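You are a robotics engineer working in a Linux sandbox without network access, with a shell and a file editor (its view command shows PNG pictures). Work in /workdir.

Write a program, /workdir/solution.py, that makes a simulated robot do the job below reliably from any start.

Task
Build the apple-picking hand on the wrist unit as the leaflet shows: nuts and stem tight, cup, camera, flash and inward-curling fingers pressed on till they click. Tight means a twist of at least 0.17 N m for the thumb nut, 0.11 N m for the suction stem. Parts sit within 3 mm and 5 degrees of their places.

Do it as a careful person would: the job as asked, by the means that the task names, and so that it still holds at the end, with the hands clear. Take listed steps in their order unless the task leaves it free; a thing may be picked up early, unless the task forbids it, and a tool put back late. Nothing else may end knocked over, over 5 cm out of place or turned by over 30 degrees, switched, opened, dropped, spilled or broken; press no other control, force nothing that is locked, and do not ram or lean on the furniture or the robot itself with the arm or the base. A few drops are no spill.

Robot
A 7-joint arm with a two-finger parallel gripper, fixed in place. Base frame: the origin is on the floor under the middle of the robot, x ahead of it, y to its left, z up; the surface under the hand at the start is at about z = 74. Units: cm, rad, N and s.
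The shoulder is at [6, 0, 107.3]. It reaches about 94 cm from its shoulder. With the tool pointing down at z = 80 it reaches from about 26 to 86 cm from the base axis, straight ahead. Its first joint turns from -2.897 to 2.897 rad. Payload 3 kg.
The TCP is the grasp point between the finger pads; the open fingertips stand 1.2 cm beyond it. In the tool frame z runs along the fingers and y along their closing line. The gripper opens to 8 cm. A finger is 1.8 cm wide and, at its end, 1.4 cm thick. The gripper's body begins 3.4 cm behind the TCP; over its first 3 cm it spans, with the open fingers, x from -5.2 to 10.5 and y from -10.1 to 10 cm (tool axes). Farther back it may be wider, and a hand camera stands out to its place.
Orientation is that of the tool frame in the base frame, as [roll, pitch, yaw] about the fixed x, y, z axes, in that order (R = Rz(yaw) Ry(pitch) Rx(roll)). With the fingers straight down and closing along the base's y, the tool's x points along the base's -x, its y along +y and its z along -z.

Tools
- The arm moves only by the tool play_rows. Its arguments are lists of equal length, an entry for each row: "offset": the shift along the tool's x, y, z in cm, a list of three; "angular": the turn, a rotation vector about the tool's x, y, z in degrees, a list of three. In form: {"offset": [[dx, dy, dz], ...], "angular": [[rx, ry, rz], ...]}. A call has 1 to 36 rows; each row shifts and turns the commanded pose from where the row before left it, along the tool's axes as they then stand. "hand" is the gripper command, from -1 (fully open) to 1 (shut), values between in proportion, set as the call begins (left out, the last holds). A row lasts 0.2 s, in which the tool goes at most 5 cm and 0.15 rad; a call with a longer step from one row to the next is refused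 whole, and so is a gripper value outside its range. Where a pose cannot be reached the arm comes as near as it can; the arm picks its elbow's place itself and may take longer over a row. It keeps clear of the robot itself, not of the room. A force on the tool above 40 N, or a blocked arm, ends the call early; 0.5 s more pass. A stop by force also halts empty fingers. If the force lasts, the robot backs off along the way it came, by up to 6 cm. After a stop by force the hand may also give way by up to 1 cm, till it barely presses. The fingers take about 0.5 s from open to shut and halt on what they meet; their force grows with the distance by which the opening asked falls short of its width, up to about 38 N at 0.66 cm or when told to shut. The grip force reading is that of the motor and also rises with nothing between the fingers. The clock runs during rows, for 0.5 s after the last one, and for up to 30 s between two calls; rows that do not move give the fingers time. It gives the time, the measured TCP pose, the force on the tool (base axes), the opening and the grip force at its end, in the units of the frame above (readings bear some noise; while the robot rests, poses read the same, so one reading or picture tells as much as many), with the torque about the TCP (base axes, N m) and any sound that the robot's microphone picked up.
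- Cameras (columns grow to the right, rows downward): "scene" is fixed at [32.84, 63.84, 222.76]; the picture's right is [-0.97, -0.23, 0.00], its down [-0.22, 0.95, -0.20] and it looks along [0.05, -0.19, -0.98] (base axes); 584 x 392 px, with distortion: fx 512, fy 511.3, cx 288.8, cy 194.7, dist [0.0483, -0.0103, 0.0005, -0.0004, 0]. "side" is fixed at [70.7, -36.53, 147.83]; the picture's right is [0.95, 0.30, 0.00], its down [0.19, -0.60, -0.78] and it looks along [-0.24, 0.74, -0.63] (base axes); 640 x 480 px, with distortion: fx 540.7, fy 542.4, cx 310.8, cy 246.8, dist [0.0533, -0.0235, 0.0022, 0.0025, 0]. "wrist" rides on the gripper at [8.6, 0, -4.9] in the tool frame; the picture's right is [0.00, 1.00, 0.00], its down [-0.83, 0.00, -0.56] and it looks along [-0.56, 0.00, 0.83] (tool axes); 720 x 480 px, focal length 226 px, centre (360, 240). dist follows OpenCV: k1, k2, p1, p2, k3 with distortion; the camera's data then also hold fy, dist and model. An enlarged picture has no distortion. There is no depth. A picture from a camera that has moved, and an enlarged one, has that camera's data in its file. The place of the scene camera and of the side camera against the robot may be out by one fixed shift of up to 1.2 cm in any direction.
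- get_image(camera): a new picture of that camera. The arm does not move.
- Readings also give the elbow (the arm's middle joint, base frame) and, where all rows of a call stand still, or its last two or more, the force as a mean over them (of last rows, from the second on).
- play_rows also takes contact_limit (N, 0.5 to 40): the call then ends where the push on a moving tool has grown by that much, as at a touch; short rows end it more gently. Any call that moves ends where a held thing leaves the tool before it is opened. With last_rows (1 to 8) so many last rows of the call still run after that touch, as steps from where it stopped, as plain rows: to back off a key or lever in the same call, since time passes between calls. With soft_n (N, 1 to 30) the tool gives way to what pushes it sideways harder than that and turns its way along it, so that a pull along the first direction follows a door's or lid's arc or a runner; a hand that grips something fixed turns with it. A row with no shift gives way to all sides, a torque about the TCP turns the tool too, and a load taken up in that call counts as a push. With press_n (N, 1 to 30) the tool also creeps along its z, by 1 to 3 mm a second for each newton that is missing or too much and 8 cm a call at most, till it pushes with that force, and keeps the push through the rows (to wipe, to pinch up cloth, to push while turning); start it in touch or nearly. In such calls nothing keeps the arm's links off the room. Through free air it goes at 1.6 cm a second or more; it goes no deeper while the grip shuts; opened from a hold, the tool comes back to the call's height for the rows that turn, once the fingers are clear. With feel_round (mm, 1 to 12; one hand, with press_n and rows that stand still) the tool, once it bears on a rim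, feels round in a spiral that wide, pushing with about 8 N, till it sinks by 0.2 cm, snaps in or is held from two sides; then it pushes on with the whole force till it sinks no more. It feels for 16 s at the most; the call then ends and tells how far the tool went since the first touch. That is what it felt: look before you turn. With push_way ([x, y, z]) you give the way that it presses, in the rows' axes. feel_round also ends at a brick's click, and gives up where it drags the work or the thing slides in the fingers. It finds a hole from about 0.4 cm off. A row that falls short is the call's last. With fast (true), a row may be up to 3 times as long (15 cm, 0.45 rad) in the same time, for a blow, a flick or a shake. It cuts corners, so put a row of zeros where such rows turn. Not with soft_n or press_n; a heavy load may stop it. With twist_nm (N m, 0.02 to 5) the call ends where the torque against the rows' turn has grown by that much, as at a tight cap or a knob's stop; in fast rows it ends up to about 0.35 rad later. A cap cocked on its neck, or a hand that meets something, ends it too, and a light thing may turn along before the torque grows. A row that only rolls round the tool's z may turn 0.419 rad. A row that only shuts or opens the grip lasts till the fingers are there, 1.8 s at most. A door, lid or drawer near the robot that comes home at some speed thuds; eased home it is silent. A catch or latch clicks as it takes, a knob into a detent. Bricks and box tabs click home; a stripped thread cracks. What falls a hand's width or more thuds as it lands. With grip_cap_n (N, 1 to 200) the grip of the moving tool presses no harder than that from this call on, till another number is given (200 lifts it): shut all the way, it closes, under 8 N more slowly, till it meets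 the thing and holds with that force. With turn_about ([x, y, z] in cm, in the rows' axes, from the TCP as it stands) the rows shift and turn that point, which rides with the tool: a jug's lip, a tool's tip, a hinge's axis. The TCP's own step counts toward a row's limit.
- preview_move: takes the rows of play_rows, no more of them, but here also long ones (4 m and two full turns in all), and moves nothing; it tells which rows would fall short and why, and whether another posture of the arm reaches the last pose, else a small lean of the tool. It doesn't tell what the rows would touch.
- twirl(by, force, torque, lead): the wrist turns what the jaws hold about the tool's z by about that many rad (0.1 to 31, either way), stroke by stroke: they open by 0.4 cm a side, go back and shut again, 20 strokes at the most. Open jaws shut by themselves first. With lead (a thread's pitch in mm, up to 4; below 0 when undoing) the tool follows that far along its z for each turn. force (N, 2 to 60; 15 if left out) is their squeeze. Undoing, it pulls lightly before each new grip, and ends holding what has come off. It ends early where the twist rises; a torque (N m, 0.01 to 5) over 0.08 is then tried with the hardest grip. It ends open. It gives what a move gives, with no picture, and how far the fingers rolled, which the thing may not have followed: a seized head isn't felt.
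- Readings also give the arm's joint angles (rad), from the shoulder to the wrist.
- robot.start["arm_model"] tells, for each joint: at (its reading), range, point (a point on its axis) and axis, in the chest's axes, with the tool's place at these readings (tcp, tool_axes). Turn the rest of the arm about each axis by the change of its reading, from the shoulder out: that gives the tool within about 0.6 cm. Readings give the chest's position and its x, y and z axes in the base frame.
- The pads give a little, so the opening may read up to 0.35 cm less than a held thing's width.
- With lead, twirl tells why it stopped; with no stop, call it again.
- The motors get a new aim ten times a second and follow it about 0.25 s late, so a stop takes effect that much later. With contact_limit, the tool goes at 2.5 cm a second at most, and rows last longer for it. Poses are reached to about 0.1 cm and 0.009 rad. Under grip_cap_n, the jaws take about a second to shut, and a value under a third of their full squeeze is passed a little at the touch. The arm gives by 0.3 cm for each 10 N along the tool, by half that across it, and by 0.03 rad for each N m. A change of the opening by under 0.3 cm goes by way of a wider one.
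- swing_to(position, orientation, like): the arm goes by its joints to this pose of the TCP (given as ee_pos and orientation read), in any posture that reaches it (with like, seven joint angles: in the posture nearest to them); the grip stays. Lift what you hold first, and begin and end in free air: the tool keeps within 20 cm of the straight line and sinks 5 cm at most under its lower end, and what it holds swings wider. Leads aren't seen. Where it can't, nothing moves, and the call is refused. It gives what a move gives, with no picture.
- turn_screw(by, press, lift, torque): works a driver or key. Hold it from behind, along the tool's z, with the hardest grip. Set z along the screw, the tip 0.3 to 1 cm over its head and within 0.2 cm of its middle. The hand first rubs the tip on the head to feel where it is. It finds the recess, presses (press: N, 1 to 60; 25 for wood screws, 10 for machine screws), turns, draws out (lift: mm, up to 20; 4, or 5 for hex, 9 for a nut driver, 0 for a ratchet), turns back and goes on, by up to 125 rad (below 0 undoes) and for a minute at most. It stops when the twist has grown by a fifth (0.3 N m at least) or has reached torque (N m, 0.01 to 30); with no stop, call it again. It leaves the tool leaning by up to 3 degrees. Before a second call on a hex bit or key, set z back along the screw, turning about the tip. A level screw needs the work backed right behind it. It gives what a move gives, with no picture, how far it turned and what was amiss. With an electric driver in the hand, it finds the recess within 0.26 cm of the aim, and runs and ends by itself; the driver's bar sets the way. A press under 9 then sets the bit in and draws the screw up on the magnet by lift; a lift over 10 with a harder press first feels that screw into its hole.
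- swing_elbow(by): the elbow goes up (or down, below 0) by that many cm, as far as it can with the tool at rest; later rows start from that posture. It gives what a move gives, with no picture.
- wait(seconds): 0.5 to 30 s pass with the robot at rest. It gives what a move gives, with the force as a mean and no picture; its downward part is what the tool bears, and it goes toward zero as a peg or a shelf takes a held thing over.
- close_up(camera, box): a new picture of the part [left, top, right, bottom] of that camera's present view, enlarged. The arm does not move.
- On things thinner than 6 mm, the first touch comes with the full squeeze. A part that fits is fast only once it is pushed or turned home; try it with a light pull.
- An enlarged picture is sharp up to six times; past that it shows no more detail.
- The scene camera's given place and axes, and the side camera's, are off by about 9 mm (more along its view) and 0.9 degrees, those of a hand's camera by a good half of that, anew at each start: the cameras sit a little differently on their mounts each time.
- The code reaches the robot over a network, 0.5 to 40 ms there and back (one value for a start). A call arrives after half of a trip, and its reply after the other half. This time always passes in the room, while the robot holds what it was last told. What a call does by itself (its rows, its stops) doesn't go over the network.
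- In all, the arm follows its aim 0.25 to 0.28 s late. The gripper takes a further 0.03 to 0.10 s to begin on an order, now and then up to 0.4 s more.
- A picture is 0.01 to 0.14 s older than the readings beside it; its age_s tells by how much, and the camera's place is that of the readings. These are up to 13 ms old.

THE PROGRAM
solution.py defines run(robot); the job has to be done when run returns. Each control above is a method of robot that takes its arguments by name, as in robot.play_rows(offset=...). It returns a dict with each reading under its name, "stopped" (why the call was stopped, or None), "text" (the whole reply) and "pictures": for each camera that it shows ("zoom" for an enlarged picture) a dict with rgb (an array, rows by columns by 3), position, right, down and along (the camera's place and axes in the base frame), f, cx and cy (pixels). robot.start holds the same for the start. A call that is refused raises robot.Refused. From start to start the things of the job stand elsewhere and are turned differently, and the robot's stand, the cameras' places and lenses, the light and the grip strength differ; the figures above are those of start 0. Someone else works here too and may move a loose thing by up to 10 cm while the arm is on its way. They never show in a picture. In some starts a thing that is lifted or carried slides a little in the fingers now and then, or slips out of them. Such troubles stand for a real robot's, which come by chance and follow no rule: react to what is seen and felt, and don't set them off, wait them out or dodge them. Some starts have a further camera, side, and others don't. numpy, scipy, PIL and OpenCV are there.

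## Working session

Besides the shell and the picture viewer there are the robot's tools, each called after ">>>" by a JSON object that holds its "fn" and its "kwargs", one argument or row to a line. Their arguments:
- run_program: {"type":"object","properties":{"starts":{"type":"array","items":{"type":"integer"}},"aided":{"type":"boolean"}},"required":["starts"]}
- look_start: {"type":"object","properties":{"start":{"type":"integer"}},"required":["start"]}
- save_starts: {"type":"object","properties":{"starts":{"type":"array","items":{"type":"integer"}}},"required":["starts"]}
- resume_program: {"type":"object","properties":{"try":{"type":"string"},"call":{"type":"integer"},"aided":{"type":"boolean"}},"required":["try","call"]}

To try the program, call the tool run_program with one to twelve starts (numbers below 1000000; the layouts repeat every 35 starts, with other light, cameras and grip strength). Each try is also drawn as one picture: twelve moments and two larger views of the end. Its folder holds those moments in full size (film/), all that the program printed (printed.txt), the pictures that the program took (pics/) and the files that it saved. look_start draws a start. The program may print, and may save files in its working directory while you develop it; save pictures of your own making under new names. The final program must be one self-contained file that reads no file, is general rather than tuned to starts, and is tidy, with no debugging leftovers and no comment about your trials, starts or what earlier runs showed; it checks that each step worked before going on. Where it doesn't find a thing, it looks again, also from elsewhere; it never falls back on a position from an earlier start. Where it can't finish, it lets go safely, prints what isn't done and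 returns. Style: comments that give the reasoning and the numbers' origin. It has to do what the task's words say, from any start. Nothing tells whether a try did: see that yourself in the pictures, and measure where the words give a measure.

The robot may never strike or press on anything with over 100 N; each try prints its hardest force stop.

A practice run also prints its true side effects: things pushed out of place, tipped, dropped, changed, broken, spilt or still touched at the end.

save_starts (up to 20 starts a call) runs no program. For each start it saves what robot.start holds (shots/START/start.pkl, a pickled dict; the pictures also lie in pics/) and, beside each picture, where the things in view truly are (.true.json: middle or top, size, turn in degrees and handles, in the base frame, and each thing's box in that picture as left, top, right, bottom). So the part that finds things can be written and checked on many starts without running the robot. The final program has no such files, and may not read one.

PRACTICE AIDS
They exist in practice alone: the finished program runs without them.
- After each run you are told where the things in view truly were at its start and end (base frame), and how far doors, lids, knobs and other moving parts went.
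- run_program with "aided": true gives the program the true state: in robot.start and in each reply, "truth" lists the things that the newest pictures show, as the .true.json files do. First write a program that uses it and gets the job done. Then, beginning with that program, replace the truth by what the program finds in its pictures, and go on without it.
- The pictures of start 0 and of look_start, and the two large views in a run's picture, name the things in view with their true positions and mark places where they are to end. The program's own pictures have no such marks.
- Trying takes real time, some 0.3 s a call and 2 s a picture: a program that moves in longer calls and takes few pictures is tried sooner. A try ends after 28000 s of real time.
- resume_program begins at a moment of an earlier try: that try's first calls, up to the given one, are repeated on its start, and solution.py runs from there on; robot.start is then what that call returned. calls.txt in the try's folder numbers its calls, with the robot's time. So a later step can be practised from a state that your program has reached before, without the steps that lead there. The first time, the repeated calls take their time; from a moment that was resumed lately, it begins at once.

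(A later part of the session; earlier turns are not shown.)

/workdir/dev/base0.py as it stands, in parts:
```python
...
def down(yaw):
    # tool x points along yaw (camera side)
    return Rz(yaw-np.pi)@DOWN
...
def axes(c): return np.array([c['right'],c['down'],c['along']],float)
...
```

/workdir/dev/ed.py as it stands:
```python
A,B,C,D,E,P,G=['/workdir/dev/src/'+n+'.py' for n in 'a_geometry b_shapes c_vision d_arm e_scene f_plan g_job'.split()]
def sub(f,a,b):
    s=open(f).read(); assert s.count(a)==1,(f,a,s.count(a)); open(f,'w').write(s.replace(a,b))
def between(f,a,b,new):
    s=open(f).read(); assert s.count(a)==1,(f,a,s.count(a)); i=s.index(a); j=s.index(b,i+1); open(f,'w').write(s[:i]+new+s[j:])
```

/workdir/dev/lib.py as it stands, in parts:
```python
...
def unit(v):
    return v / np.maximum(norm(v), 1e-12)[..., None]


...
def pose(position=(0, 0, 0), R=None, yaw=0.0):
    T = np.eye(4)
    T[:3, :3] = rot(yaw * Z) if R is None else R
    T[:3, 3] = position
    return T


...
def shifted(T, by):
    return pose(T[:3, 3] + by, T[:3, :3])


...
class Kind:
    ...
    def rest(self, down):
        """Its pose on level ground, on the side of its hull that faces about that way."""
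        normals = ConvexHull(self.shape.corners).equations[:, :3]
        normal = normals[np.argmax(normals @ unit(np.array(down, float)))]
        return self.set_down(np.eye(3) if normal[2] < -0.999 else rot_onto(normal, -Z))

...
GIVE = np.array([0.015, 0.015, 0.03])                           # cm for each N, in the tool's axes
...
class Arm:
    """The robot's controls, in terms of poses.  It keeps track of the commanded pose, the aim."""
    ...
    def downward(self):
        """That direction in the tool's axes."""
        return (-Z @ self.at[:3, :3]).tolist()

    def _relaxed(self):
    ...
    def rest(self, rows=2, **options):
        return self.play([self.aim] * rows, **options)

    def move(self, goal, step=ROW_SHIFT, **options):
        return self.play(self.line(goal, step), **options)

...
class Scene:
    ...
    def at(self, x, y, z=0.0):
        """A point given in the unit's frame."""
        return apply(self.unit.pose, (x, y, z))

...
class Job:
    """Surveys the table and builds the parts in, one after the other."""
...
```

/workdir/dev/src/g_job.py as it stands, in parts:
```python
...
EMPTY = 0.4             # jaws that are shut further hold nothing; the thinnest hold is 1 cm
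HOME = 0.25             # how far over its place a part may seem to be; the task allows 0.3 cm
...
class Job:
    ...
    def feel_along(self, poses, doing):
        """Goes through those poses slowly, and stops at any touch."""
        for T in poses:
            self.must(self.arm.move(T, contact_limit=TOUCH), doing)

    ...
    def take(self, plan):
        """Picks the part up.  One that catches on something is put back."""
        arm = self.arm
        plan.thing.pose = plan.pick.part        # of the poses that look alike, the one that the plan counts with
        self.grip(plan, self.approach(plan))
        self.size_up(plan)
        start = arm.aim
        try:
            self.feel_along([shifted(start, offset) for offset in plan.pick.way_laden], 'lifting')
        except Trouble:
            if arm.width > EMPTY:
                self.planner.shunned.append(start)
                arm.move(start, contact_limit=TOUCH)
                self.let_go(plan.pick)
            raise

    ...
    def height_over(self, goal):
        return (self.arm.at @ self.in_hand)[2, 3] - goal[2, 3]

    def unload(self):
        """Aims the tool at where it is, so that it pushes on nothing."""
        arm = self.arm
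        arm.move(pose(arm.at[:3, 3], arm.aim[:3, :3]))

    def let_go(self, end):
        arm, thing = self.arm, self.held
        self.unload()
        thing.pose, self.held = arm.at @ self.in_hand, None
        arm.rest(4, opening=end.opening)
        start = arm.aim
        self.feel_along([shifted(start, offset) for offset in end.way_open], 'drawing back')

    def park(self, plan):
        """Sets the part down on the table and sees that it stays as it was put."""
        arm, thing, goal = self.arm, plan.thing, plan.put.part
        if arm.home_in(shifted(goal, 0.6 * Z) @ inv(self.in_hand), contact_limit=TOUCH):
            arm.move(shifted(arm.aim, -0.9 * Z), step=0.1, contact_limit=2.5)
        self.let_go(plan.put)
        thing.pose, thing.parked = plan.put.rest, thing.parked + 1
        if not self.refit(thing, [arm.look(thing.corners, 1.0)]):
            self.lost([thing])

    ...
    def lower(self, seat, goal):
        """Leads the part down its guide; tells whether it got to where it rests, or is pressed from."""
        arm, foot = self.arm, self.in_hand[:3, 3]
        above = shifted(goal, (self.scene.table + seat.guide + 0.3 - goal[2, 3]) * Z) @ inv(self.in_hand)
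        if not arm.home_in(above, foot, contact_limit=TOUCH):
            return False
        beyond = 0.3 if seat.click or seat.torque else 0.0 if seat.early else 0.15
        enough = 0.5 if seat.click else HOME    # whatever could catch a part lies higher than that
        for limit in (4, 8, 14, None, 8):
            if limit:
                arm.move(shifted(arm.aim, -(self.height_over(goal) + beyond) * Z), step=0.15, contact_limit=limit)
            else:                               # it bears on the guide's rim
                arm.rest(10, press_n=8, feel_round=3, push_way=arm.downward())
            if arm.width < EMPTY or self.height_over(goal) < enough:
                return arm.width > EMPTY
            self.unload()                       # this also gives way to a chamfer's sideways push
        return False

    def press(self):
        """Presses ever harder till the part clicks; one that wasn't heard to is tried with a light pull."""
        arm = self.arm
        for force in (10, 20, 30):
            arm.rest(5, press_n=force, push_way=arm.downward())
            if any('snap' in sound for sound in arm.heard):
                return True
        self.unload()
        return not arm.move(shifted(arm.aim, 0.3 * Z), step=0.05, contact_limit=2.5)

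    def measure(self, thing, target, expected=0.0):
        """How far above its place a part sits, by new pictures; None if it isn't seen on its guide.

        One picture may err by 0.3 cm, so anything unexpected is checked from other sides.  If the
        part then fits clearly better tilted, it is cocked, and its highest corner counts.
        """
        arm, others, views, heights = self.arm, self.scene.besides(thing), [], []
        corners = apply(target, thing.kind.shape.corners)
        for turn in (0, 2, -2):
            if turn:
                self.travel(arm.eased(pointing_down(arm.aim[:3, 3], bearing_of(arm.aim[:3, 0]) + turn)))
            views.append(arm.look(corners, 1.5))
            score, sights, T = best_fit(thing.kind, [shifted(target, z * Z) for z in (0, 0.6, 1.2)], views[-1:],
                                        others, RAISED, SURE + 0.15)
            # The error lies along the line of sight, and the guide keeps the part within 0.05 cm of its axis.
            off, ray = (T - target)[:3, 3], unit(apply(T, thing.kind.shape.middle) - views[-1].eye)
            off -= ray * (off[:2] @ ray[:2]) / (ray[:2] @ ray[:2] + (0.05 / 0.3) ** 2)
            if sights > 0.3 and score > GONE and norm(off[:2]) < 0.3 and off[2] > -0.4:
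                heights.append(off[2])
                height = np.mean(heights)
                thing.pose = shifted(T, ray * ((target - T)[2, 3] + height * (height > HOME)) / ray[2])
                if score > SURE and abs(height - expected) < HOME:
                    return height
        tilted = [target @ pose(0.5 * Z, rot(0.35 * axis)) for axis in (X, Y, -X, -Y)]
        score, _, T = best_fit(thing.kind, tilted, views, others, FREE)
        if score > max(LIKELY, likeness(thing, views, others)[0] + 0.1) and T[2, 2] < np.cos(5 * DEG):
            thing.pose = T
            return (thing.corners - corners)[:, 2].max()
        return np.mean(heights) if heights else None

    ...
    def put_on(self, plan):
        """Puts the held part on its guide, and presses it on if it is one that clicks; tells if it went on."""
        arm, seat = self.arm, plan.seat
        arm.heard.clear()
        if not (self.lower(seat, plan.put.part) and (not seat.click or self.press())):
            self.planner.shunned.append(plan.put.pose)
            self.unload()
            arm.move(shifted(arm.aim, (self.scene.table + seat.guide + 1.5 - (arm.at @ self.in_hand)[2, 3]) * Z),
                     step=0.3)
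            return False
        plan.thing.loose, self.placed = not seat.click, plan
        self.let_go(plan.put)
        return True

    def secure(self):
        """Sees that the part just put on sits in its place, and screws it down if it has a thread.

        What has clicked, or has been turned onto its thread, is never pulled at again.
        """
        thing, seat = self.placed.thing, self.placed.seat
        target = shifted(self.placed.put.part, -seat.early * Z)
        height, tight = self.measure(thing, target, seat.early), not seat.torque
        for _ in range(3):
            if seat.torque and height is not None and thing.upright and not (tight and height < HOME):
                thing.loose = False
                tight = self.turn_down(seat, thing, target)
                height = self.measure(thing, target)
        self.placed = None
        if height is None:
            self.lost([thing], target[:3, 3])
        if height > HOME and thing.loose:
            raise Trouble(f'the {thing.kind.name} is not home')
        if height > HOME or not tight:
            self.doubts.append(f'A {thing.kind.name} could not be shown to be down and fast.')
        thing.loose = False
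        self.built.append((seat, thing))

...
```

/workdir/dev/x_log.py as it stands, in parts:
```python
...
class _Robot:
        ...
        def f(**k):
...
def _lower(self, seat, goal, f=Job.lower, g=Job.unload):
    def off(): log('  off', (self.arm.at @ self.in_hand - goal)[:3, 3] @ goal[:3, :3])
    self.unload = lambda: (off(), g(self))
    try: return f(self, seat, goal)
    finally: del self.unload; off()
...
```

```bash
cd /workdir; grep -l " pop" runs/0*/log.txt; for f in $(grep -l " pop" runs/02*/log.txt); do echo == $f; grep -B16 -A22 " pop" $f | cut -c1-175 | grep -v "^.\{0,20\}   off"; done
```

```text
runs/022_start14/log.txt
runs/022_start16/log.txt
== runs/022_start14/log.txt
[538 844/774]     . play offs=1 cont=5 -> [19.8  -3.14  2.07] y-55.9 t0.0 F [ 0.3 -0.1  1. ] Tz 0.00 w 5.98 q7 -1.02 q3 -0.03    
[539 846/775]     . play offs=4 grip=200 hand=1.0 -> [19.8  -3.15  2.1 ] y-55.9 t0.1 F [-0.02 -0.08  0.07] Tz 0.03 w 4.37 q7 -1.02 q3 -0.03    
[541 847/778]     . play offs=1 cont=5 -> [19.96 -3.14  6.  ] y-55.9 t0.0 F [ 0.1  0.  -0.5] Tz -0.01 w 4.37 q7 -1.01 q3 -0.03    
[541 849/778] take vs plan [-0.01  0.01  0.1 ] [0.   0.   0.65] bias [ 0.04  0.   -0.02] [-0.    0.02  0.  ] 0.82/1.0 0.83/1.0 (0s)
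[542 849/779]     . play offs=4 -> [19.88 -3.08 14.63] y-55.9 t0.1 F [ 0.6 -0.8 -0.8] Tz -0.03 w 4.37 q7 -0.99 q3 -0.03    
[543 851/784]     . play offs=17 -> [-9.68  0.1  14.47] y-179.5 t0.1 F [-1.1 -1.   0. ] Tz -0.01 w 4.37 q7 1.69 q3 -0.11    
[544 855/786]     . play offs=2 cont=5 -> [-9.71  0.11  9.29] y-179.5 t0.0 F [ 0.7  0.1 -0.9] Tz -0.02 w 4.37 q7 1.68 q3 -0.10    
[545 858/787] hold fruit camera foot [0. 0. 0.] turn [0. 0. 0.] 0.76/1.0
[545 858/787] carry  (0s)
[546 858/788]     . play offs=1 cont=5 -> [-9.72 -0.07  9.02] y-179.5 t0.0 F [-0.7 -0.6 -0.9] Tz 0.00 w 4.37 q7 1.68 q3 -0.09    
[547 858/789]     . play offs=1 cont=5 -> [-9.73 -0.05  8.58] y-179.5 t0.1 F [-0.2  0.3 -0.3] Tz -0.03 w 4.37 q7 1.67 q3 -0.09    
[548 859/789]     . play offs=1 cont=5 -> [-9.74 -0.02  8.17] y-179.5 t0.0 F [ 0.2  0.4 -0.7] Tz -0.02 w 4.37 q7 1.67 q3 -0.09    
[549 860/792]     . play offs=12 cont=4 -> [-9.65  0.02  6.7 ] y-179.6 t0.1 F [ 2.9 -0.6 -2.6] Tz -0.05 w 4.37 q7 1.67 q3 -0.09 snap STOP stopped in row 12: contact  
[549 863/792] lower True (0s)
[550 863/794]     . play offs=5 pres=10 -> [-9.65  0.02  6.7 ] y-179.6 t0.1 F [ 0.38 -3.94  9.54] Tz -0.04 w 4.37 q7 1.67 q3 -0.09    
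[550 865/794] press True (0s)
[551 865/795]     . play offs=1 -> [-9.67 -0.02  6.69] y-179.5 t0.1 F [3.2 0.5 2.2] Tz -0.03 w 4.37 q7 1.67 q3 -0.09 pop   
[552 865/795]     . play offs=4 hand=-0.48 -> [-9.75 -0.12  6.58] y-179.0 t0.1 F [0.23 0.11 0.3 ] Tz 0.01 w 6.01 q7 1.66 q3 -0.09    
[553 867/796]     . play offs=1 cont=5 -> [-9.77 -0.04 10.69] y-179.0 t0.1 F [ 0.1 -0.3  0.2] Tz 0.00 w 6.01 q7 1.68 q3 -0.10    
[553 869/796] transfer  (0s)
[554 869/797] measure fruit camera h=0.02 [-9.68 -0.03  4.6 ] y0.3 t0.0 d=[-0.   -0.03  0.  ] 0.84/1.0 (0s)
[554 869/797] secure  (0s)
[554 869/797] next_plan == flash head from [ 23.74 -15.46   0.  ] y45.0 t0.0 grasp [0. 0. 2.] lean 0/0 cost 0.0+1.5+0.3 open 4.4 laden 1 to [9.7 0.  4.6] y150.0 t0.0 (0s)
[555 869/797]     . play offs=2 -> [-9.73 -0.17 13.51] y-179.0 t0.1 F [-0.2 -0.7  0. ] Tz -0.03 w 6.01 q7 1.68 q3 -0.10    
[556 870/799]     . play offs=15 hand=-0.09 -> [ 23.64 -15.54  13.35] y-75.1 t0.1 F [-0.1 -0.4  0.5] Tz 0.01 w 4.35 q7 -0.86 q3 -0.23    
[557 874/799] forget_moved [] 0.81/1.0 0.74/1.0 (0s)
[558 874/801]     . play offs=2 cont=5 -> [ 23.76 -15.49   5.86] y-75.2 t0.1 F [-0.8  0.6  0.3] Tz -0.01 w 4.35 q7 -0.98 q3 -0.19    
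[559 877/802] refit flash head True [0.07 0.07 0.  ] 0.0 0.86/1.0
[560 877/802]     . play offs=1 cont=5 -> [ 23.82 -15.44   4.73] y-75.2 t0.1 F [-0.3  0.7 -0.3] Tz -0.01 w 4.35 q7 -0.99 q3 -0.17    
[561 878/802]     . play offs=1 cont=5 -> [ 23.69 -15.38   3.34] y-74.7 t0.1 F [ 0.4  0.3 -0.5] Tz 0.02 w 4.35 q7 -1.01 q3 -0.15    
[562 880/803]     . play offs=1 cont=5 -> [ 23.66 -15.37   2.08] y-74.7 t0.1 F [ 0.4  0.2 -0.2] Tz -0.01 w 4.35 q7 -1.02 q3 -0.13    
[563 881/803]     . play offs=4 grip=200 hand=1.0 -> [ 23.65 -15.34   2.04] y-74.8 t0.3 F [ 0.12 -0.15 -0.05] Tz -0.02 w 2.70 q7 -1.01 q3 -0.14    
[565 882/805]     . play offs=1 cont=5 -> [ 23.54 -15.37   6.01] y-74.8 t0.3 F [-0.5  0.4  0.7] Tz 0.00 w 2.70 q7 -0.96 q3 -0.20    
[565 884/805] take vs plan [-0.09  0.01  0.03] [0. 0. 0.] bias [-0.03 -0.   -0.02] [ 0.   -2.57 -0.  ] 0.76/1.0 0.79/1.0 (0s)
[566 884/806]     . play offs=4 -> [ 23.65 -15.4   14.45] y-74.8 t0.4 F [-0.1  0.1  0.2] Tz 0.02 w 2.70 q7 -0.85 q3 -0.27    
[567 886/807]     . play offs=7 -> [ 9.62 -0.07 14.41] y-30.2 t0.1 F [ 0.6 -0.4 -0.9] Tz 0.03 w 2.70 q7 -1.26 q3 -0.07    
[568 888/809]     . play offs=2 cont=5 -> [ 9.63 -0.09  9.04] y-30.3 t0.2 F [ 0.5 -0.2  0.5] Tz -0.02 w 2.70 q7 -1.26 q3 -0.05    
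[569 891/810] hold flash head foot [ 0.14  0.   -0.13] turn [-0.    1.66 -0.  ] 0.64/1.0 0.76/1.0
[569 891/810] carry  (0s)
== runs/022_start16/log.txt
[685 1029/925]     . play offs=3 -> [ 9.72  0.05 15.93] y-150.1 t0.1 F [ 0.8  0.  -0.6] Tz 0.00 w 2.66 q7 0.72 q3 0.01    
[686 1031/929]     . play offs=26 -> [ 9.95  0.25 15.74] y44.7 t5.6 F [-0.3  0.7  0.3] Tz -0.01 w 2.66 q7 -2.48 q3 0.60    
[687 1037/931]     . play offs=2 cont=5 -> [ 9.91  0.27 10.48] y44.7 t5.6 F [-0.2  0.5 -0.8] Tz 0.01 w 2.66 q7 -2.45 q3 0.55    
[688 1039/932] hold flash head foot [0. 0. 0.] turn [0. 0. 0.] 0.71/1.0
[688 1039/932] carry REPLAN flash head from [9.7  0.01 7.22] y-135.3 t0.1 grasp [-0.34 -0.03  3.26] lean -1/6 cost 0.0+0.0+0.5 open 0.0 laden 0 to [ 9.7 -0.   4.6] y-135.0 t0.
[689 1039/933]     . play offs=1 cont=5 -> [ 9.87  0.16 10.12] y45.2 t5.6 F [-0.5  0.2 -1.2] Tz -0.03 w 2.66 q7 -2.46 q3 0.55    
[690 1040/933]     . play offs=1 cont=5 -> [9.9  0.26 9.74] y45.2 t5.6 F [ 0.1  0.3 -0.3] Tz 0.03 w 2.66 q7 -2.46 q3 0.55    
[691 1041/934]     . play offs=1 cont=5 -> [9.92 0.24 9.44] y45.2 t5.6 F [-0.4  0.   0.3] Tz 0.01 w 2.66 q7 -2.46 q3 0.55    
[692 1042/935]     . play offs=13 cont=4 -> [9.91 0.2  8.36] y45.2 t5.6 F [ 0.2 -0.7 -0.6] Tz -0.02 w 2.66 q7 -2.45 q3 0.53  STOP stopped in row 10: contact  
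[693 1044/936]     . play offs=1 -> [9.91 0.2  8.37] y45.2 t5.6 F [-1.3 -0.6 -0.3] Tz -0.02 w 2.66 q7 -2.45 q3 0.53    
[694 1045/937]     . play offs=6 cont=8 -> [9.89 0.21 7.98] y45.0 t5.9 F [-2.5 -3.3  2.7] Tz 0.01 w 2.66 q7 -2.45 q3 0.53  STOP stopped in row 6: contact  
[694 1047/937] lower True (0s)
[695 1047/938]     . play offs=5 pres=10 -> [9.88 0.21 7.94] y45.1 t5.8 F [-5.4  -3.62  8.75] Tz 0.04 w 2.66 q7 -2.45 q3 0.53    
[696 1048/940]     . play offs=5 pres=20 -> [9.87 0.22 7.93] y45.1 t5.7 F [-9.65 -5.81 18.61] Tz -0.01 w 2.66 q7 -2.44 q3 0.53    
[697 1050/941]     . play offs=5 pres=30 -> [9.89 0.21 7.79] y45.1 t5.6 F [-13.59  -7.71  28.45] Tz -0.01 w 2.72 q7 -2.45 q3 0.53 snap   
[697 1051/941] press True (0s)
[698 1051/942]     . play offs=1 -> [9.88 0.18 7.68] y45.1 t5.8 F [-2.9 -1.8  4.7] Tz -0.01 w 2.69 q7 -2.45 q3 0.53 pop   
[699 1052/943]     . play offs=4 hand=-0.09 -> [9.88 0.18 7.68] y45.1 t5.8 F [-0.5  -0.15  0.21] Tz 0.02 w 4.40 q7 -2.45 q3 0.53 snap   
[700 1054/944]     . play offs=1 cont=5 -> [10.06  0.23 11.14] y45.1 t5.8 F [0.1 0.1 0.4] Tz -0.02 w 4.40 q7 -2.47 q3 0.56    
[700 1056/944] transfer  (2s)
[701 1056/944] measure flash head h=0.05 [ 9.69 -0.06  4.6 ] y-133.4 t0.0 d=[-0.05 -0.03  0.  ] 0.79/0.9 (0s)
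[701 1056/944] secure  (0s)
[701 1056/944] next_plan == curved finger from [ 45.32 -15.83   0.  ] y89.7 t0.0 grasp [0.2 0.  9.4] lean 0/0 cost 0.0+0.0+0.1 open 3.4 laden 1 to [0.02 4.59 8.2 ] y90.0 t0.0 
[702 1056/947]     . play offs=1 -> [10.06  0.31 13.69] y45.1 t5.8 F [-0.4 -0.1 -0.2] Tz -0.03 w 4.40 q7 -2.48 q3 0.59    
[703 1057/948]     . play offs=1 -> [10.13  0.14 15.66] y45.1 t5.7 F [ 0.  -0.5  0.9] Tz -0.01 w 4.40 q7 -2.49 q3 0.60    
[704 1058/948]     . swin by=40 -> [10.11  0.16 15.64] y45.1 t5.8 F [-0.1 -1.3  0.2] Tz -0.03 w 4.40 q7 -2.56 q3 0.45    
[705 1059/949]     . swin posi=[62.45, 27.01, 89.54] orie=[-3.14, 0.1, 0.0] like=[0.44, 0.49, 0.0, 1.84, 0.05, 0.91, -2.74] -> [10.07  0.25 15.61] y45.1 t5.8 F [-0.5  0.2 -0.3
[706 1060/950]     . play offs=18 hand=0.16 -> [ 45.3  -15.79  13.4 ] y-90.3 t0.1 F [ 0.7  0.2 -0.1] Tz -0.04 w 3.37 q7 -1.13 q3 -0.46    
[707 1065/951] forget_moved [] 0.74/1.0 (0s)
[708 1065/951]     . play offs=1 cont=5 -> [ 45.27 -15.75  13.39] y-90.2 t0.1 F [0.7 0.1 0.1] Tz -0.01 w 3.37 q7 -1.13 q3 -0.46    
[709 1065/952] refit curved finger True [0.02 0.02 0.  ] 0.1 0.78/1.0
[710 1065/952]     . play offs=1 cont=5 -> [ 45.24 -15.48  12.09] y-90.2 t0.1 F [-0.9  0.2  0.1] Tz 0.02 w 3.37 q7 -1.13 q3 -0.45    
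[711 1067/953]     . play offs=1 cont=5 -> [ 45.43 -15.53  10.71] y-90.2 t0.1 F [-0.2  0.5  0.7] Tz 0.01 w 3.37 q7 -1.13 q3 -0.44    
[712 1068/953]     . play offs=1 cont=5 -> [ 45.45 -15.53   9.36] y-90.2 t0.1 F [-0.3  0.2  0.5] Tz 0.00 w 3.37 q7 -1.13 q3 -0.43    
[713 1069/954]     . play offs=4 grip=200 hand=1.0 -> [ 45.46 -15.52   9.37] y-90.2 t0.1 F [ 0.23 -0.01 -0.17] Tz -0.01 w 1.76 q7 -1.13 q3 -0.43    
[715 1070/956]     . play offs=1 cont=5 -> [ 45.27 -15.63  13.43] y-90.2 t0.1 F [ 0.9  0.  -1.7] Tz 0.02 w 1.76 q7 -1.12 q3 -0.44    
[715 1072/956] take vs plan [ 0.09  0.08 -0.03] [ 0.   -0.    0.01] bias [ 0.02  0.   -0.09] [ 0.  -0.9 -0. ] 0.77/1.0 0.78/1.0 (0s)
[716 1072/957]     . play offs=4 -> [ 45.36 -15.62  21.84] y-90.2 t0.1 F [-0.8  0.9 -0.6] Tz 0.01 w 1.76 q7 -1.09 q3 -0.50    
[717 1074/958]     . play offs=1 -> [ 45.32 -15.61  23.79] y-90.2 t0.1 F [-0.3 -0.6 -0.5] Tz -0.06 w 1.76 q7 -1.09 q3 -0.50    
```

```bash
cd /workdir; grep -rhoi "heard[^|]\{0,60\}" runs/*/printed.txt runs/*/calls.txt 2>/dev/null | sort | uniq -c | sort -rn | head -8; cat runs/0[01]*/log.txt | grep -o "\b\(snap\|pop\|thud\|click\|crack\)[a-z, ]*" | sort | uniq -c; grep -n "heard\|downward" dev/src/*.py dev/x_*.py | cut -c1-140; sed -n 1,40p dev/src/a_geometry.py
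```

```text
      1 heard': 'snap', 'stops so far': '1, the hardest at 40 N'}
      1 heard': 'snap', 'stopped in row 10': "the force on the tool chang
    120 snap 
     22 snap   
      5 thud 
     42 thud   
      4 thud, thud   
dev/src/d_arm.py:37:        self.heard = []
dev/src/d_arm.py:47:        if reply.get('heard'):
dev/src/d_arm.py:48:            self.heard.append(str(reply['heard']))
dev/src/d_arm.py:152:    def downward(self):
dev/src/g_job.py:327:            arm.move(shifted(arm.aim, plan.run), step=0.3, press_n=3, push_way=arm.downward())
dev/src/g_job.py:361:                arm.rest(10, press_n=8, feel_round=3, push_way=arm.downward())
dev/src/g_job.py:368:        """Presses ever harder till the part clicks; one that wasn't heard to is tried with a light pull."""
dev/src/g_job.py:371:            arm.rest(5, press_n=force, push_way=arm.downward())
dev/src/g_job.py:372:            if any('snap' in sound for sound in arm.heard):
dev/src/g_job.py:451:        arm.heard.clear()
dev/x_exp.py:9:        out.append('%%.2f:%%.3f%%s'%%(rotvec(a0[:3,:3].T@arm.at[:3,:3])[2],np.mean(t),''.join(arm.heard)))
dev/x_exp.py:10:        if arm.heard or arm.stopped: break
dev/x_log.py:21:                    'w %.2f' % r['grip_width'], 'q7 %.2f' % r['joint angles'][6], 'q3 %.2f' % r['joint angles'][2], r.get('h
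"""Builds the apple-picking hand on the wrist unit, in the order of the leaflet.

The hand camera does all the seeing.  Every thing is described by a small solid
model, and a thing is found by laying its model's edges and colours over the
pictures.  The unit is found first and serves as the target that calibrates the
camera's mount; then the table is surveyed.  Each part is looked at again before
it is gripped, in the fingers before it goes on, and in its place afterwards.

Lengths are in cm, angles in rad, forces in N; a pose is a 4 x 4 matrix.
"""
import contextlib
import functools
import itertools
from dataclasses import dataclass, field

import cv2
import numpy as np
from scipy.spatial import ConvexHull
from scipy.spatial.transform import Rotation

# ---------------------------------------------------------------- geometry

X, Y, Z = np.eye(3)
TURN = 2 * np.pi
DEG = np.pi / 180


def norm(v):
    return np.linalg.norm(v, axis=-1)


def unit(v):
    return v / np.maximum(norm(v), 1e-12)[..., None]


def rot(vector):
    return cv2.Rodrigues(np.asarray(vector, float))[0]


def rotvec(R):
```

```bash
cd /workdir/dev; cat > e2.py <<'E'
from ed import *
sub(D,"        self.heard = []\n","        self.clicked = False                    # whether a catch was heard to take, and not to let go since\n")
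sub(D,"""        if reply.get('heard'):
            self.heard.append(str(reply['heard']))
""","""        for sound in re.findall('snap|pop', str(reply.get('heard'))):
            self.clicked = sound == 'snap'
""")
sub(A,"import itertools\n","import itertools\nimport re\n")
sub(D,'''        """That direction in the tool's axes."""
        return (-Z @ self.at[:3, :3]).tolist()
''','''        """That direction in the tool's axes; with the arm's give, the way that makes a push go straight down."""
        return unit(give * (-Z @ self.at[:3, :3])).tolist()
''')
sub(D,"def downward(self):","def downward(self, give=1.0):")
between(G,"    def press(self):","    def measure(",'''    def press(self, opening):
        """Presses ever harder till the part has clicked, and stays so when the jaws open; tells whether it does.

        A part that is held askew may jam, or be pried off again as the push ends.  Between
        the open jaws it rights itself, so it is gripped anew for each try.
        """
        arm = self.arm
        for force in (12, 20, 30, 30):
            if not arm.clicked:
                arm.rest(5, press_n=force, push_way=arm.downward(GIVE))
            self.unload(0.1)
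            arm.rest(4, opening=opening)
            if arm.clicked:
                return True
            arm.rest(4, opening=0.0)
            if arm.width < EMPTY:
                break
        return arm.clicked

''')
between(G,"    def unload(self):","    def let_go(",'''    def unload(self, below=0.0):
        """Aims the tool at where it is, so that it pushes on nothing, or so far below that it doesn't pull."""
        arm = self.arm
        arm.move(pose(arm.at[:3, 3] - below * Z, arm.aim[:3, :3]))

''')
between(G,"    def let_go(self, end):","    def park(",'''    def open_jaws(self, end, below=0.0):
        self.unload(below)
        self.held.pose = self.arm.at @ self.in_hand
        self.arm.rest(4, opening=end.opening)

    def draw_back(self, end):
        self.held, start = None, self.arm.aim
        self.feel_along([shifted(start, offset) for offset in end.way_open], 'drawing back')

''')
sub(G,"                self.let_go(plan.pick)\n","                self.open_jaws(plan.pick)\n                self.draw_back(plan.pick)\n")
sub(G,"        self.let_go(plan.put)\n        thing.pose, thing.parked","        self.open_jaws(plan.put)\n        self.draw_back(plan.put)\n        thing.pose, thing.parked")
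sub(G,"def press(self, opening):","def press(self, end):")
sub(G,"""            self.unload(0.1)
            arm.rest(4, opening=opening)
""","""            self.open_jaws(end, below=0.1)
""")
sub(G,"        arm.heard.clear()\n","        arm.clicked = False\n")
sub(G,"self.press())):","self.press(plan.put))):")
sub(G,"""        plan.thing.loose, self.placed = not seat.click, plan
        self.let_go(plan.put)
""","""        if not seat.click:
            self.open_jaws(plan.put)
        self.placed = plan
        self.draw_back(plan.put)
""")
sub(G,"            if arm.width < EMPTY or self.height_over(goal) < enough:","            if arm.width < EMPTY or arm.clicked or self.height_over(goal) < enough:")
sub(G,"""        height, tight = self.measure(thing, target, seat.early), not seat.torque
""","""        thing.loose = not self.arm.clicked
        height, tight = self.measure(thing, target, seat.early), not seat.torque
""")
sub(G,"        if height > HOME and thing.loose:","        if thing.loose and (height > HOME or seat.click):")
E
python3 e2.py; sed -i 's/self.unload = lambda: (off(), g(self))/self.unload = lambda *a: (off(), g(self, *a))/' x_log.py; cd ..; grep -n "let_go" dev/src/*.py; sed -n '/def unload/,/def park/p;/def press/,/def measure/p;/def put_on/,/def target_of/p' dev/src/g_job.py
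```

```text
    def unload(self, below=0.0):
        """Aims the tool at where it is, so that it pushes on nothing, or so far below that it doesn't pull."""
        arm = self.arm
        arm.move(pose(arm.at[:3, 3] - below * Z, arm.aim[:3, :3]))

    def open_jaws(self, end, below=0.0):
        self.unload(below)
        self.held.pose = self.arm.at @ self.in_hand
        self.arm.rest(4, opening=end.opening)

    def draw_back(self, end):
        self.held, start = None, self.arm.aim
        self.feel_along([shifted(start, offset) for offset in end.way_open], 'drawing back')

    def park(self, plan):
    def press(self, end):
        """Presses ever harder till the part has clicked, and stays so when the jaws open; tells whether it does.

        A part that is held askew may jam, or be pried off again as the push ends.  Between
        the open jaws it rights itself, so it is gripped anew for each try.
        """
        arm = self.arm
        for force in (12, 20, 30, 30):
            if not arm.clicked:
                arm.rest(5, press_n=force, push_way=arm.downward(GIVE))
            self.open_jaws(end, below=0.1)
            if arm.clicked:
                return True
            arm.rest(4, opening=0.0)
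            if arm.width < EMPTY:
                break
        return arm.clicked

    def measure(self, thing, target, expected=0.0):
    def put_on(self, plan):
        """Puts the held part on its guide, and presses it on if it is one that clicks; tells if it went on."""
        arm, seat = self.arm, plan.seat
        arm.clicked = False
        if not (self.lower(seat, plan.put.part) and (not seat.click or self.press(plan.put))):
            self.planner.shunned.append(plan.put.pose)
            self.unload()
            arm.move(shifted(arm.aim, (self.scene.table + seat.guide + 1.5 - (arm.at @ self.in_hand)[2, 3]) * Z),
                     step=0.3)
            return False
        if not seat.click:
            self.open_jaws(plan.put)
        self.placed = plan
        self.draw_back(plan.put)
        return True

    def secure(self):
        """Sees that the part just put on sits in its place, and screws it down if it has a thread.

        What has clicked, or has been turned onto its thread, is never pulled at again.
        """
        thing, seat = self.placed.thing, self.placed.seat
        target = shifted(self.placed.put.part, -seat.early * Z)
        thing.loose = not self.arm.clicked
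        height, tight = self.measure(thing, target, seat.early), not seat.torque
        for _ in range(3):
            if seat.torque and height is not None and thing.upright and not (tight and height < HOME):
                thing.loose = False
                tight = self.turn_down(seat, thing, target)
                height = self.measure(thing, target)
        self.placed = None
        if height is None:
            self.lost([thing], target[:3, 3])
        if thing.loose and (height > HOME or seat.click):
            raise Trouble(f'the {thing.kind.name} is not home')
        if height > HOME or not tight:
            self.doubts.append(f'A {thing.kind.name} could not be shown to be down and fast.')
        thing.loose = False
        self.built.append((seat, thing))

    def target_of(self, seat):
```

```bash
cd /workdir/dev; cat > e2.py <<'E'
from ed import *
sub(G,"""                break
        return arm.clicked
""","""                break
        return False
""")
sub(G,"        thing.loose = not self.arm.clicked\n","        if seat.click:\n            thing.loose = not self.arm.clicked\n")
sub(G,"        What has clicked, or has been turned onto its thread, is never pulled at again.","        What has stayed clicked, or has been turned onto its thread, is never pulled at again.")
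E
python3 e2.py; cat > x_force.py <<'E'
def _low2(self, seat, goal, f=Job.lower):
    return f(self, seat, shifted(goal, 0.65 * Z) if seat.click else goal)
Job.lower = _low2
def _rest2(self, rows=2, f=Arm.rest, **k):
    return True if k.get('press_n') == 12 else f(self, rows, **k)
Arm.rest = _rest2
E
cat x_log.py x_force.py > x_logforce.py; cd ..; cat dev/build.py; python3 dev/build.py --solution dev/x_logforce.py
```

```text
"""build.py [extra files...]: concatenates dev/src into dev/lib.py; with --solution also into solution.py"""
import glob, sys
text=''.join(open(f).read() for f in sorted(glob.glob('/workdir/dev/src/*.py')))
open('/workdir/dev/lib.py','w').write(text)
if '--solution' in sys.argv:
    extra=''.join(open(f).read() for f in sys.argv[1:] if f.endswith('.py'))
    open('/workdir/solution.py','w').write((text+extra).rstrip('\n')+'\n')
```

>>> {"fn": "run_program", "kwargs": {
  "starts": [52,51,38,54]
}}

```text
start 52: the program ran to its end; ended at 1288 s after 856 calls; force stops 0; side effects: none; picture: runs/026_start52/film.png
truly, at the start (base frame, cm): drive gear middle [34.6, 55.7, 74.8], turned 137.0 degrees; knuckle block middle [61.5, 60.0, 75.9], turned -49.0 degrees; knuckle block middle [52.5, 49.9, 75.9], turned -84.0 degrees; knuckle block middle [45.1, 44.6, 75.9], turned 36.0 degrees; three-armed cover middle [34.7, 69.4, 75.1], turned -40.0 degrees; thumb nut middle [64.4, 29.5, 75.2], turned -42.0 degrees; thumb nut middle [75.4, 15.4, 75.2], turned -145.0 degrees; thumb nut middle [72.5, 5.6, 75.2], turned 37.0 degrees; suction stem middle [56.0, 62.1, 75.6], turned -101.0 degrees; suction cup middle [43.9, 52.2, 75.4], turned 68.0 degrees; fruit camera middle [45.6, 36.5, 75.6], turned -128.0 degrees;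 flash head middle [65.3, 21.3, 75.6], turned 174.0 degrees; curved finger middle [78.8, 6.1, 79.4], turned -71.0 degrees; curved finger middle [70.1, 52.2, 79.4], turned 88.0 degrees; curved finger middle [93.3, 14.1, 79.4], turned 170.0 degrees
truly, at the end (base frame, cm): drive gear middle [62.2, 41.1, 80.6], turned 108.0 degrees; knuckle block middle [63.2, 37.5, 81.7], turned -77.0 degrees; knuckle block middle [64.8, 43.6, 81.7], turned 45.0 degrees; knuckle block middle [58.7, 42.0, 81.7], turned 165.0 degrees; three-armed cover middle [61.4, 40.1, 82.5], turned -45.0 degrees; thumb nut middle [66.9, 39.8, 83.3], turned -46.0 degrees; thumb nut middle [61.0, 45.6, 83.3], turned 88.0 degrees; thumb nut middle [58.8, 37.6, 83.3], turned 35.0 degrees; suction stem middle [62.2, 41.0, 85.3], turned -95.0 degrees; suction cup middle [62.2, 41.0, 87.4], turned 41.0 degrees; fruit camera middle [55.4, 47.9, 80.3], turned 134.0 degrees; flash head middle [69.1, 34.2, 80.2], turned -140.0 degrees; curved finger middle [65.4, 44.2, 87.6], turned 44.0 degrees; curved finger middle [57.9, 42.2, 87.6], turned 166.0 degrees; curved finger middle [63.4, 36.7, 87.6], turned -77.0 degrees
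thumb nut: a thumb nut had to be found again
thumb nut: stopped while travelling: stopped in row 2: the held thing left the tool; the commanded pose is now the measured one
curved finger: stopped while travelling: stopped in row 12: the held thing left the tool; the commanded pose is now the measured one
The hand is built.
robot 1288 s, real 1612 s, cpu 57 s, 856 calls, 150 pictures

start 51: the program ran to its end; ended at 1145 s after 776 calls; force stops 0; side effects: none; picture: runs/026_start51/film.png
truly, at the start (base frame, cm): drive gear middle [43.0, 61.7, 74.8], turned 100.0 degrees; knuckle block middle [35.9, 64.4, 75.9], turned 39.0 degrees; knuckle block middle [39.0, 39.0, 75.9], turned -123.0 degrees; knuckle block middle [30.1, 37.3, 75.9], turned -137.0 degrees; three-armed cover middle [53.0, 55.1, 75.1], turned 156.0 degrees; thumb nut middle [63.0, 13.1, 75.2], turned 119.0 degrees; thumb nut middle [92.3, 5.6, 75.2], turned -157.0 degrees; thumb nut middle [69.1, -2.3, 75.2], turned 145.0 degrees; suction stem middle [36.1, 25.6, 75.6], turned 169.0 degrees; suction cup middle [28.3, 52.6, 75.4], turned 174.0 degrees; fruit camera middle [67.4, 42.4, 75.6], turned -52.0 degrees; flash head middle [71.9, 5.4, 75.6], turned -163.0 degrees; curved finger middle [84.8, 6.3, 79.4], turned 18.0 degrees; curved finger middle [67.6, 28.1, 79.4], turned -50.0 degrees; curved finger middle [77.5, 22.7, 80.6], turned -56.0 degrees
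truly, at the end (base frame, cm): drive gear middle [55.1, 33.9, 80.6], turned 69.0 degrees; knuckle block middle [56.1, 30.4, 81.7], turned -75.0 degrees; knuckle block middle [57.7, 36.6, 81.7], turned 45.0 degrees; knuckle block middle [51.5, 34.9, 81.7], turned 164.0 degrees; three-armed cover middle [54.8, 35.0, 82.5], turned -165.0 degrees; thumb nut middle [59.8, 32.7, 83.3], turned 72.0 degrees; thumb nut middle [51.8, 30.5, 83.3], turned 75.0 degrees; thumb nut middle [53.9, 38.6, 83.3], turned 159.0 degrees; suction stem middle [55.2, 33.9, 85.3], turned 157.0 degrees; suction cup middle [55.2, 33.9, 87.4], turned 144.0 degrees; fruit camera middle [48.3, 40.8, 80.3], turned 136.0 degrees; flash head middle [62.0, 27.1, 80.2], turned 36.0 degrees; curved finger middle [58.3, 37.1, 87.6], turned 45.0 degrees; curved finger middle [50.7, 35.1, 87.6], turned 164.0 degrees; curved finger middle [56.3, 29.6, 87.6], turned -75.0 degrees; peg board middle [78.2, 20.7, 75.1], turned -40.0 degrees
knuckle block: stopped while rising: stopped in row 4: the held thing left the tool; the commanded pose is now the measured one
fruit camera: the fruit camera has fallen
flash head: the flash head has fallen
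The hand is built.
robot 1145 s, real 1460 s, cpu 63 s, 776 calls, 123 pictures

start 38: the program ran to its end; ended at 985 s after 650 calls; force stops 0; side effects: none; picture: runs/026_start38/film.png
truly, at the start (base frame, cm): drive gear middle [56.4, 60.0, 74.8], turned -154.0 degrees; knuckle block middle [7.8, 66.8, 75.9], turned -114.0 degrees; knuckle block middle [36.1, 37.1, 75.9], turned -35.0 degrees; knuckle block middle [38.8, 58.8, 75.9], turned -92.0 degrees; three-armed cover middle [45.3, 77.0, 75.1], turned 104.0 degrees; thumb nut middle [40.9, 32.0, 75.2], turned -163.0 degrees; thumb nut middle [84.7, 33.9, 75.2], turned 56.0 degrees; thumb nut middle [66.4, 20.0, 75.2], turned -82.0 degrees; suction stem middle [52.7, 65.0, 75.6], turned -85.0 degrees; suction cup middle [27.0, 52.9, 75.4], turned -151.0 degrees; fruit camera middle [62.0, 29.1, 75.6], turned 130.0 degrees; flash head middle [57.8, 52.9, 75.6], turned 93.0 degrees; curved finger middle [54.2, 36.7, 80.2], turned -83.0 degrees; curved finger middle [52.6, 17.1, 79.4], turned -94.0 degrees; curved finger middle [47.7, 26.3, 79.4], turned 47.0 degrees
truly, at the end (base frame, cm): drive gear middle [51.6, 44.5, 80.6], turned -121.0 degrees; knuckle block middle [52.6, 40.8, 81.7], turned -75.0 degrees; knuckle block middle [54.2, 47.2, 81.7], turned 46.0 degrees; knuckle block middle [48.0, 45.5, 81.7], turned 165.0 degrees; three-armed cover middle [50.7, 43.7, 82.5], turned -45.0 degrees; thumb nut middle [56.3, 43.3, 83.3], turned -164.0 degrees; thumb nut middle [48.2, 41.2, 83.3], turned -51.0 degrees; thumb nut middle [50.4, 49.2, 83.3], turned -89.0 degrees; suction stem middle [51.6, 44.5, 85.3], turned 176.0 degrees; suction cup middle [51.6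, 44.5, 87.4], turned 178.0 degrees; fruit camera middle [44.8, 51.4, 80.3], turned -45.0 degrees; flash head middle [58.5, 37.7, 80.2], turned 49.0 degrees; curved finger middle [54.8, 47.7, 87.6], turned 46.0 degrees; curved finger middle [52.8, 40.0, 87.6], turned -75.0 degrees; curved finger middle [47.3, 45.7, 87.6], turned 165.0 degrees
The hand is built.
robot 985 s, real 1265 s, cpu 40 s, 650 calls, 101 pictures

start 54: the program ran to its end; ended at 1064 s after 695 calls; force stops 1, the hardest at 40 N; side effects: none; picture: runs/026_start54/film.png
truly, at the start (base frame, cm): drive gear middle [65.1, 51.2, 74.8], turned 122.0 degrees; knuckle block middle [21.9, 64.9, 75.9], turned -68.0 degrees; knuckle block middle [41.1, 75.5, 75.9], turned -34.0 degrees; knuckle block middle [14.3, 56.5, 75.9], turned 129.0 degrees; three-armed cover middle [42.4, 58.8, 75.1], turned 48.0 degrees; thumb nut middle [29.8, 42.7, 75.2], turned -79.0 degrees; thumb nut middle [84.1, 12.7, 75.2], turned 46.0 degrees; thumb nut middle [63.2, 36.3, 75.2], turned -51.0 degrees; suction stem middle [42.5, 40.9, 75.6], turned -39.0 degrees; suction cup middle [22.3, 80.0, 75.4], turned 9.0 degrees; fruit camera middle [59.7, 15.5, 75.6], turned -117.0 degrees; flash head middle [65.6, 19.6, 75.6], turned 18.0 degrees; curved finger middle [64.2, 26.1, 75.2], turned 44.0 degrees; curved finger middle [44.9, 25.8, 79.4], turned -180.0 degrees; curved finger middle [67.3, 24.7, 79.4], turned -46.0 degrees
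truly, at the end (base frame, cm): drive gear middle [51.6, 44.5, 80.6], turned 137.0 degrees; knuckle block middle [48.0, 45.5, 81.7], turned 165.0 degrees; knuckle block middle [54.3, 47.2, 81.7], turned 44.0 degrees; knuckle block middle [52.6, 40.9, 81.7], turned -74.0 degrees; three-armed cover middle [52.8, 44.1, 82.5], turned 75.0 degrees; thumb nut middle [50.4, 49.2, 83.3], turned -173.0 degrees; thumb nut middle [48.2, 41.1, 83.3], turned 44.0 degrees; thumb nut middle [56.3, 43.3, 83.3], turned -98.0 degrees; suction stem middle [51.6, 44.5, 85.3], turned 39.0 degrees; suction cup middle [51.6, 44.5, 87.4], turned 24.0 degrees; fruit camera middle [44.8, 51.4, 80.3], turned 135.0 degrees; flash head middle [58.5, 37.7, 80.2], turned 3.0 degrees; curved finger middle [47.2, 45.7, 87.6], turned 165.0 degrees; curved finger middle [54.9, 47.8, 87.6], turned 43.0 degrees; curved finger middle [52.8, 40.2, 87.6], turned -74.0 degrees; peg board middle [75.5, 30.7, 75.1], turned -46.0 degrees
flash head: stopped while travelling: stopped in row 5: the force on the tool passed its limit at 40 N (the readings are from after the stop); the commanded pose is now the measured one
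The hand is built.
robot 1064 s, real 1369 s, cpu 52 s, 695 calls, 111 pictures
```

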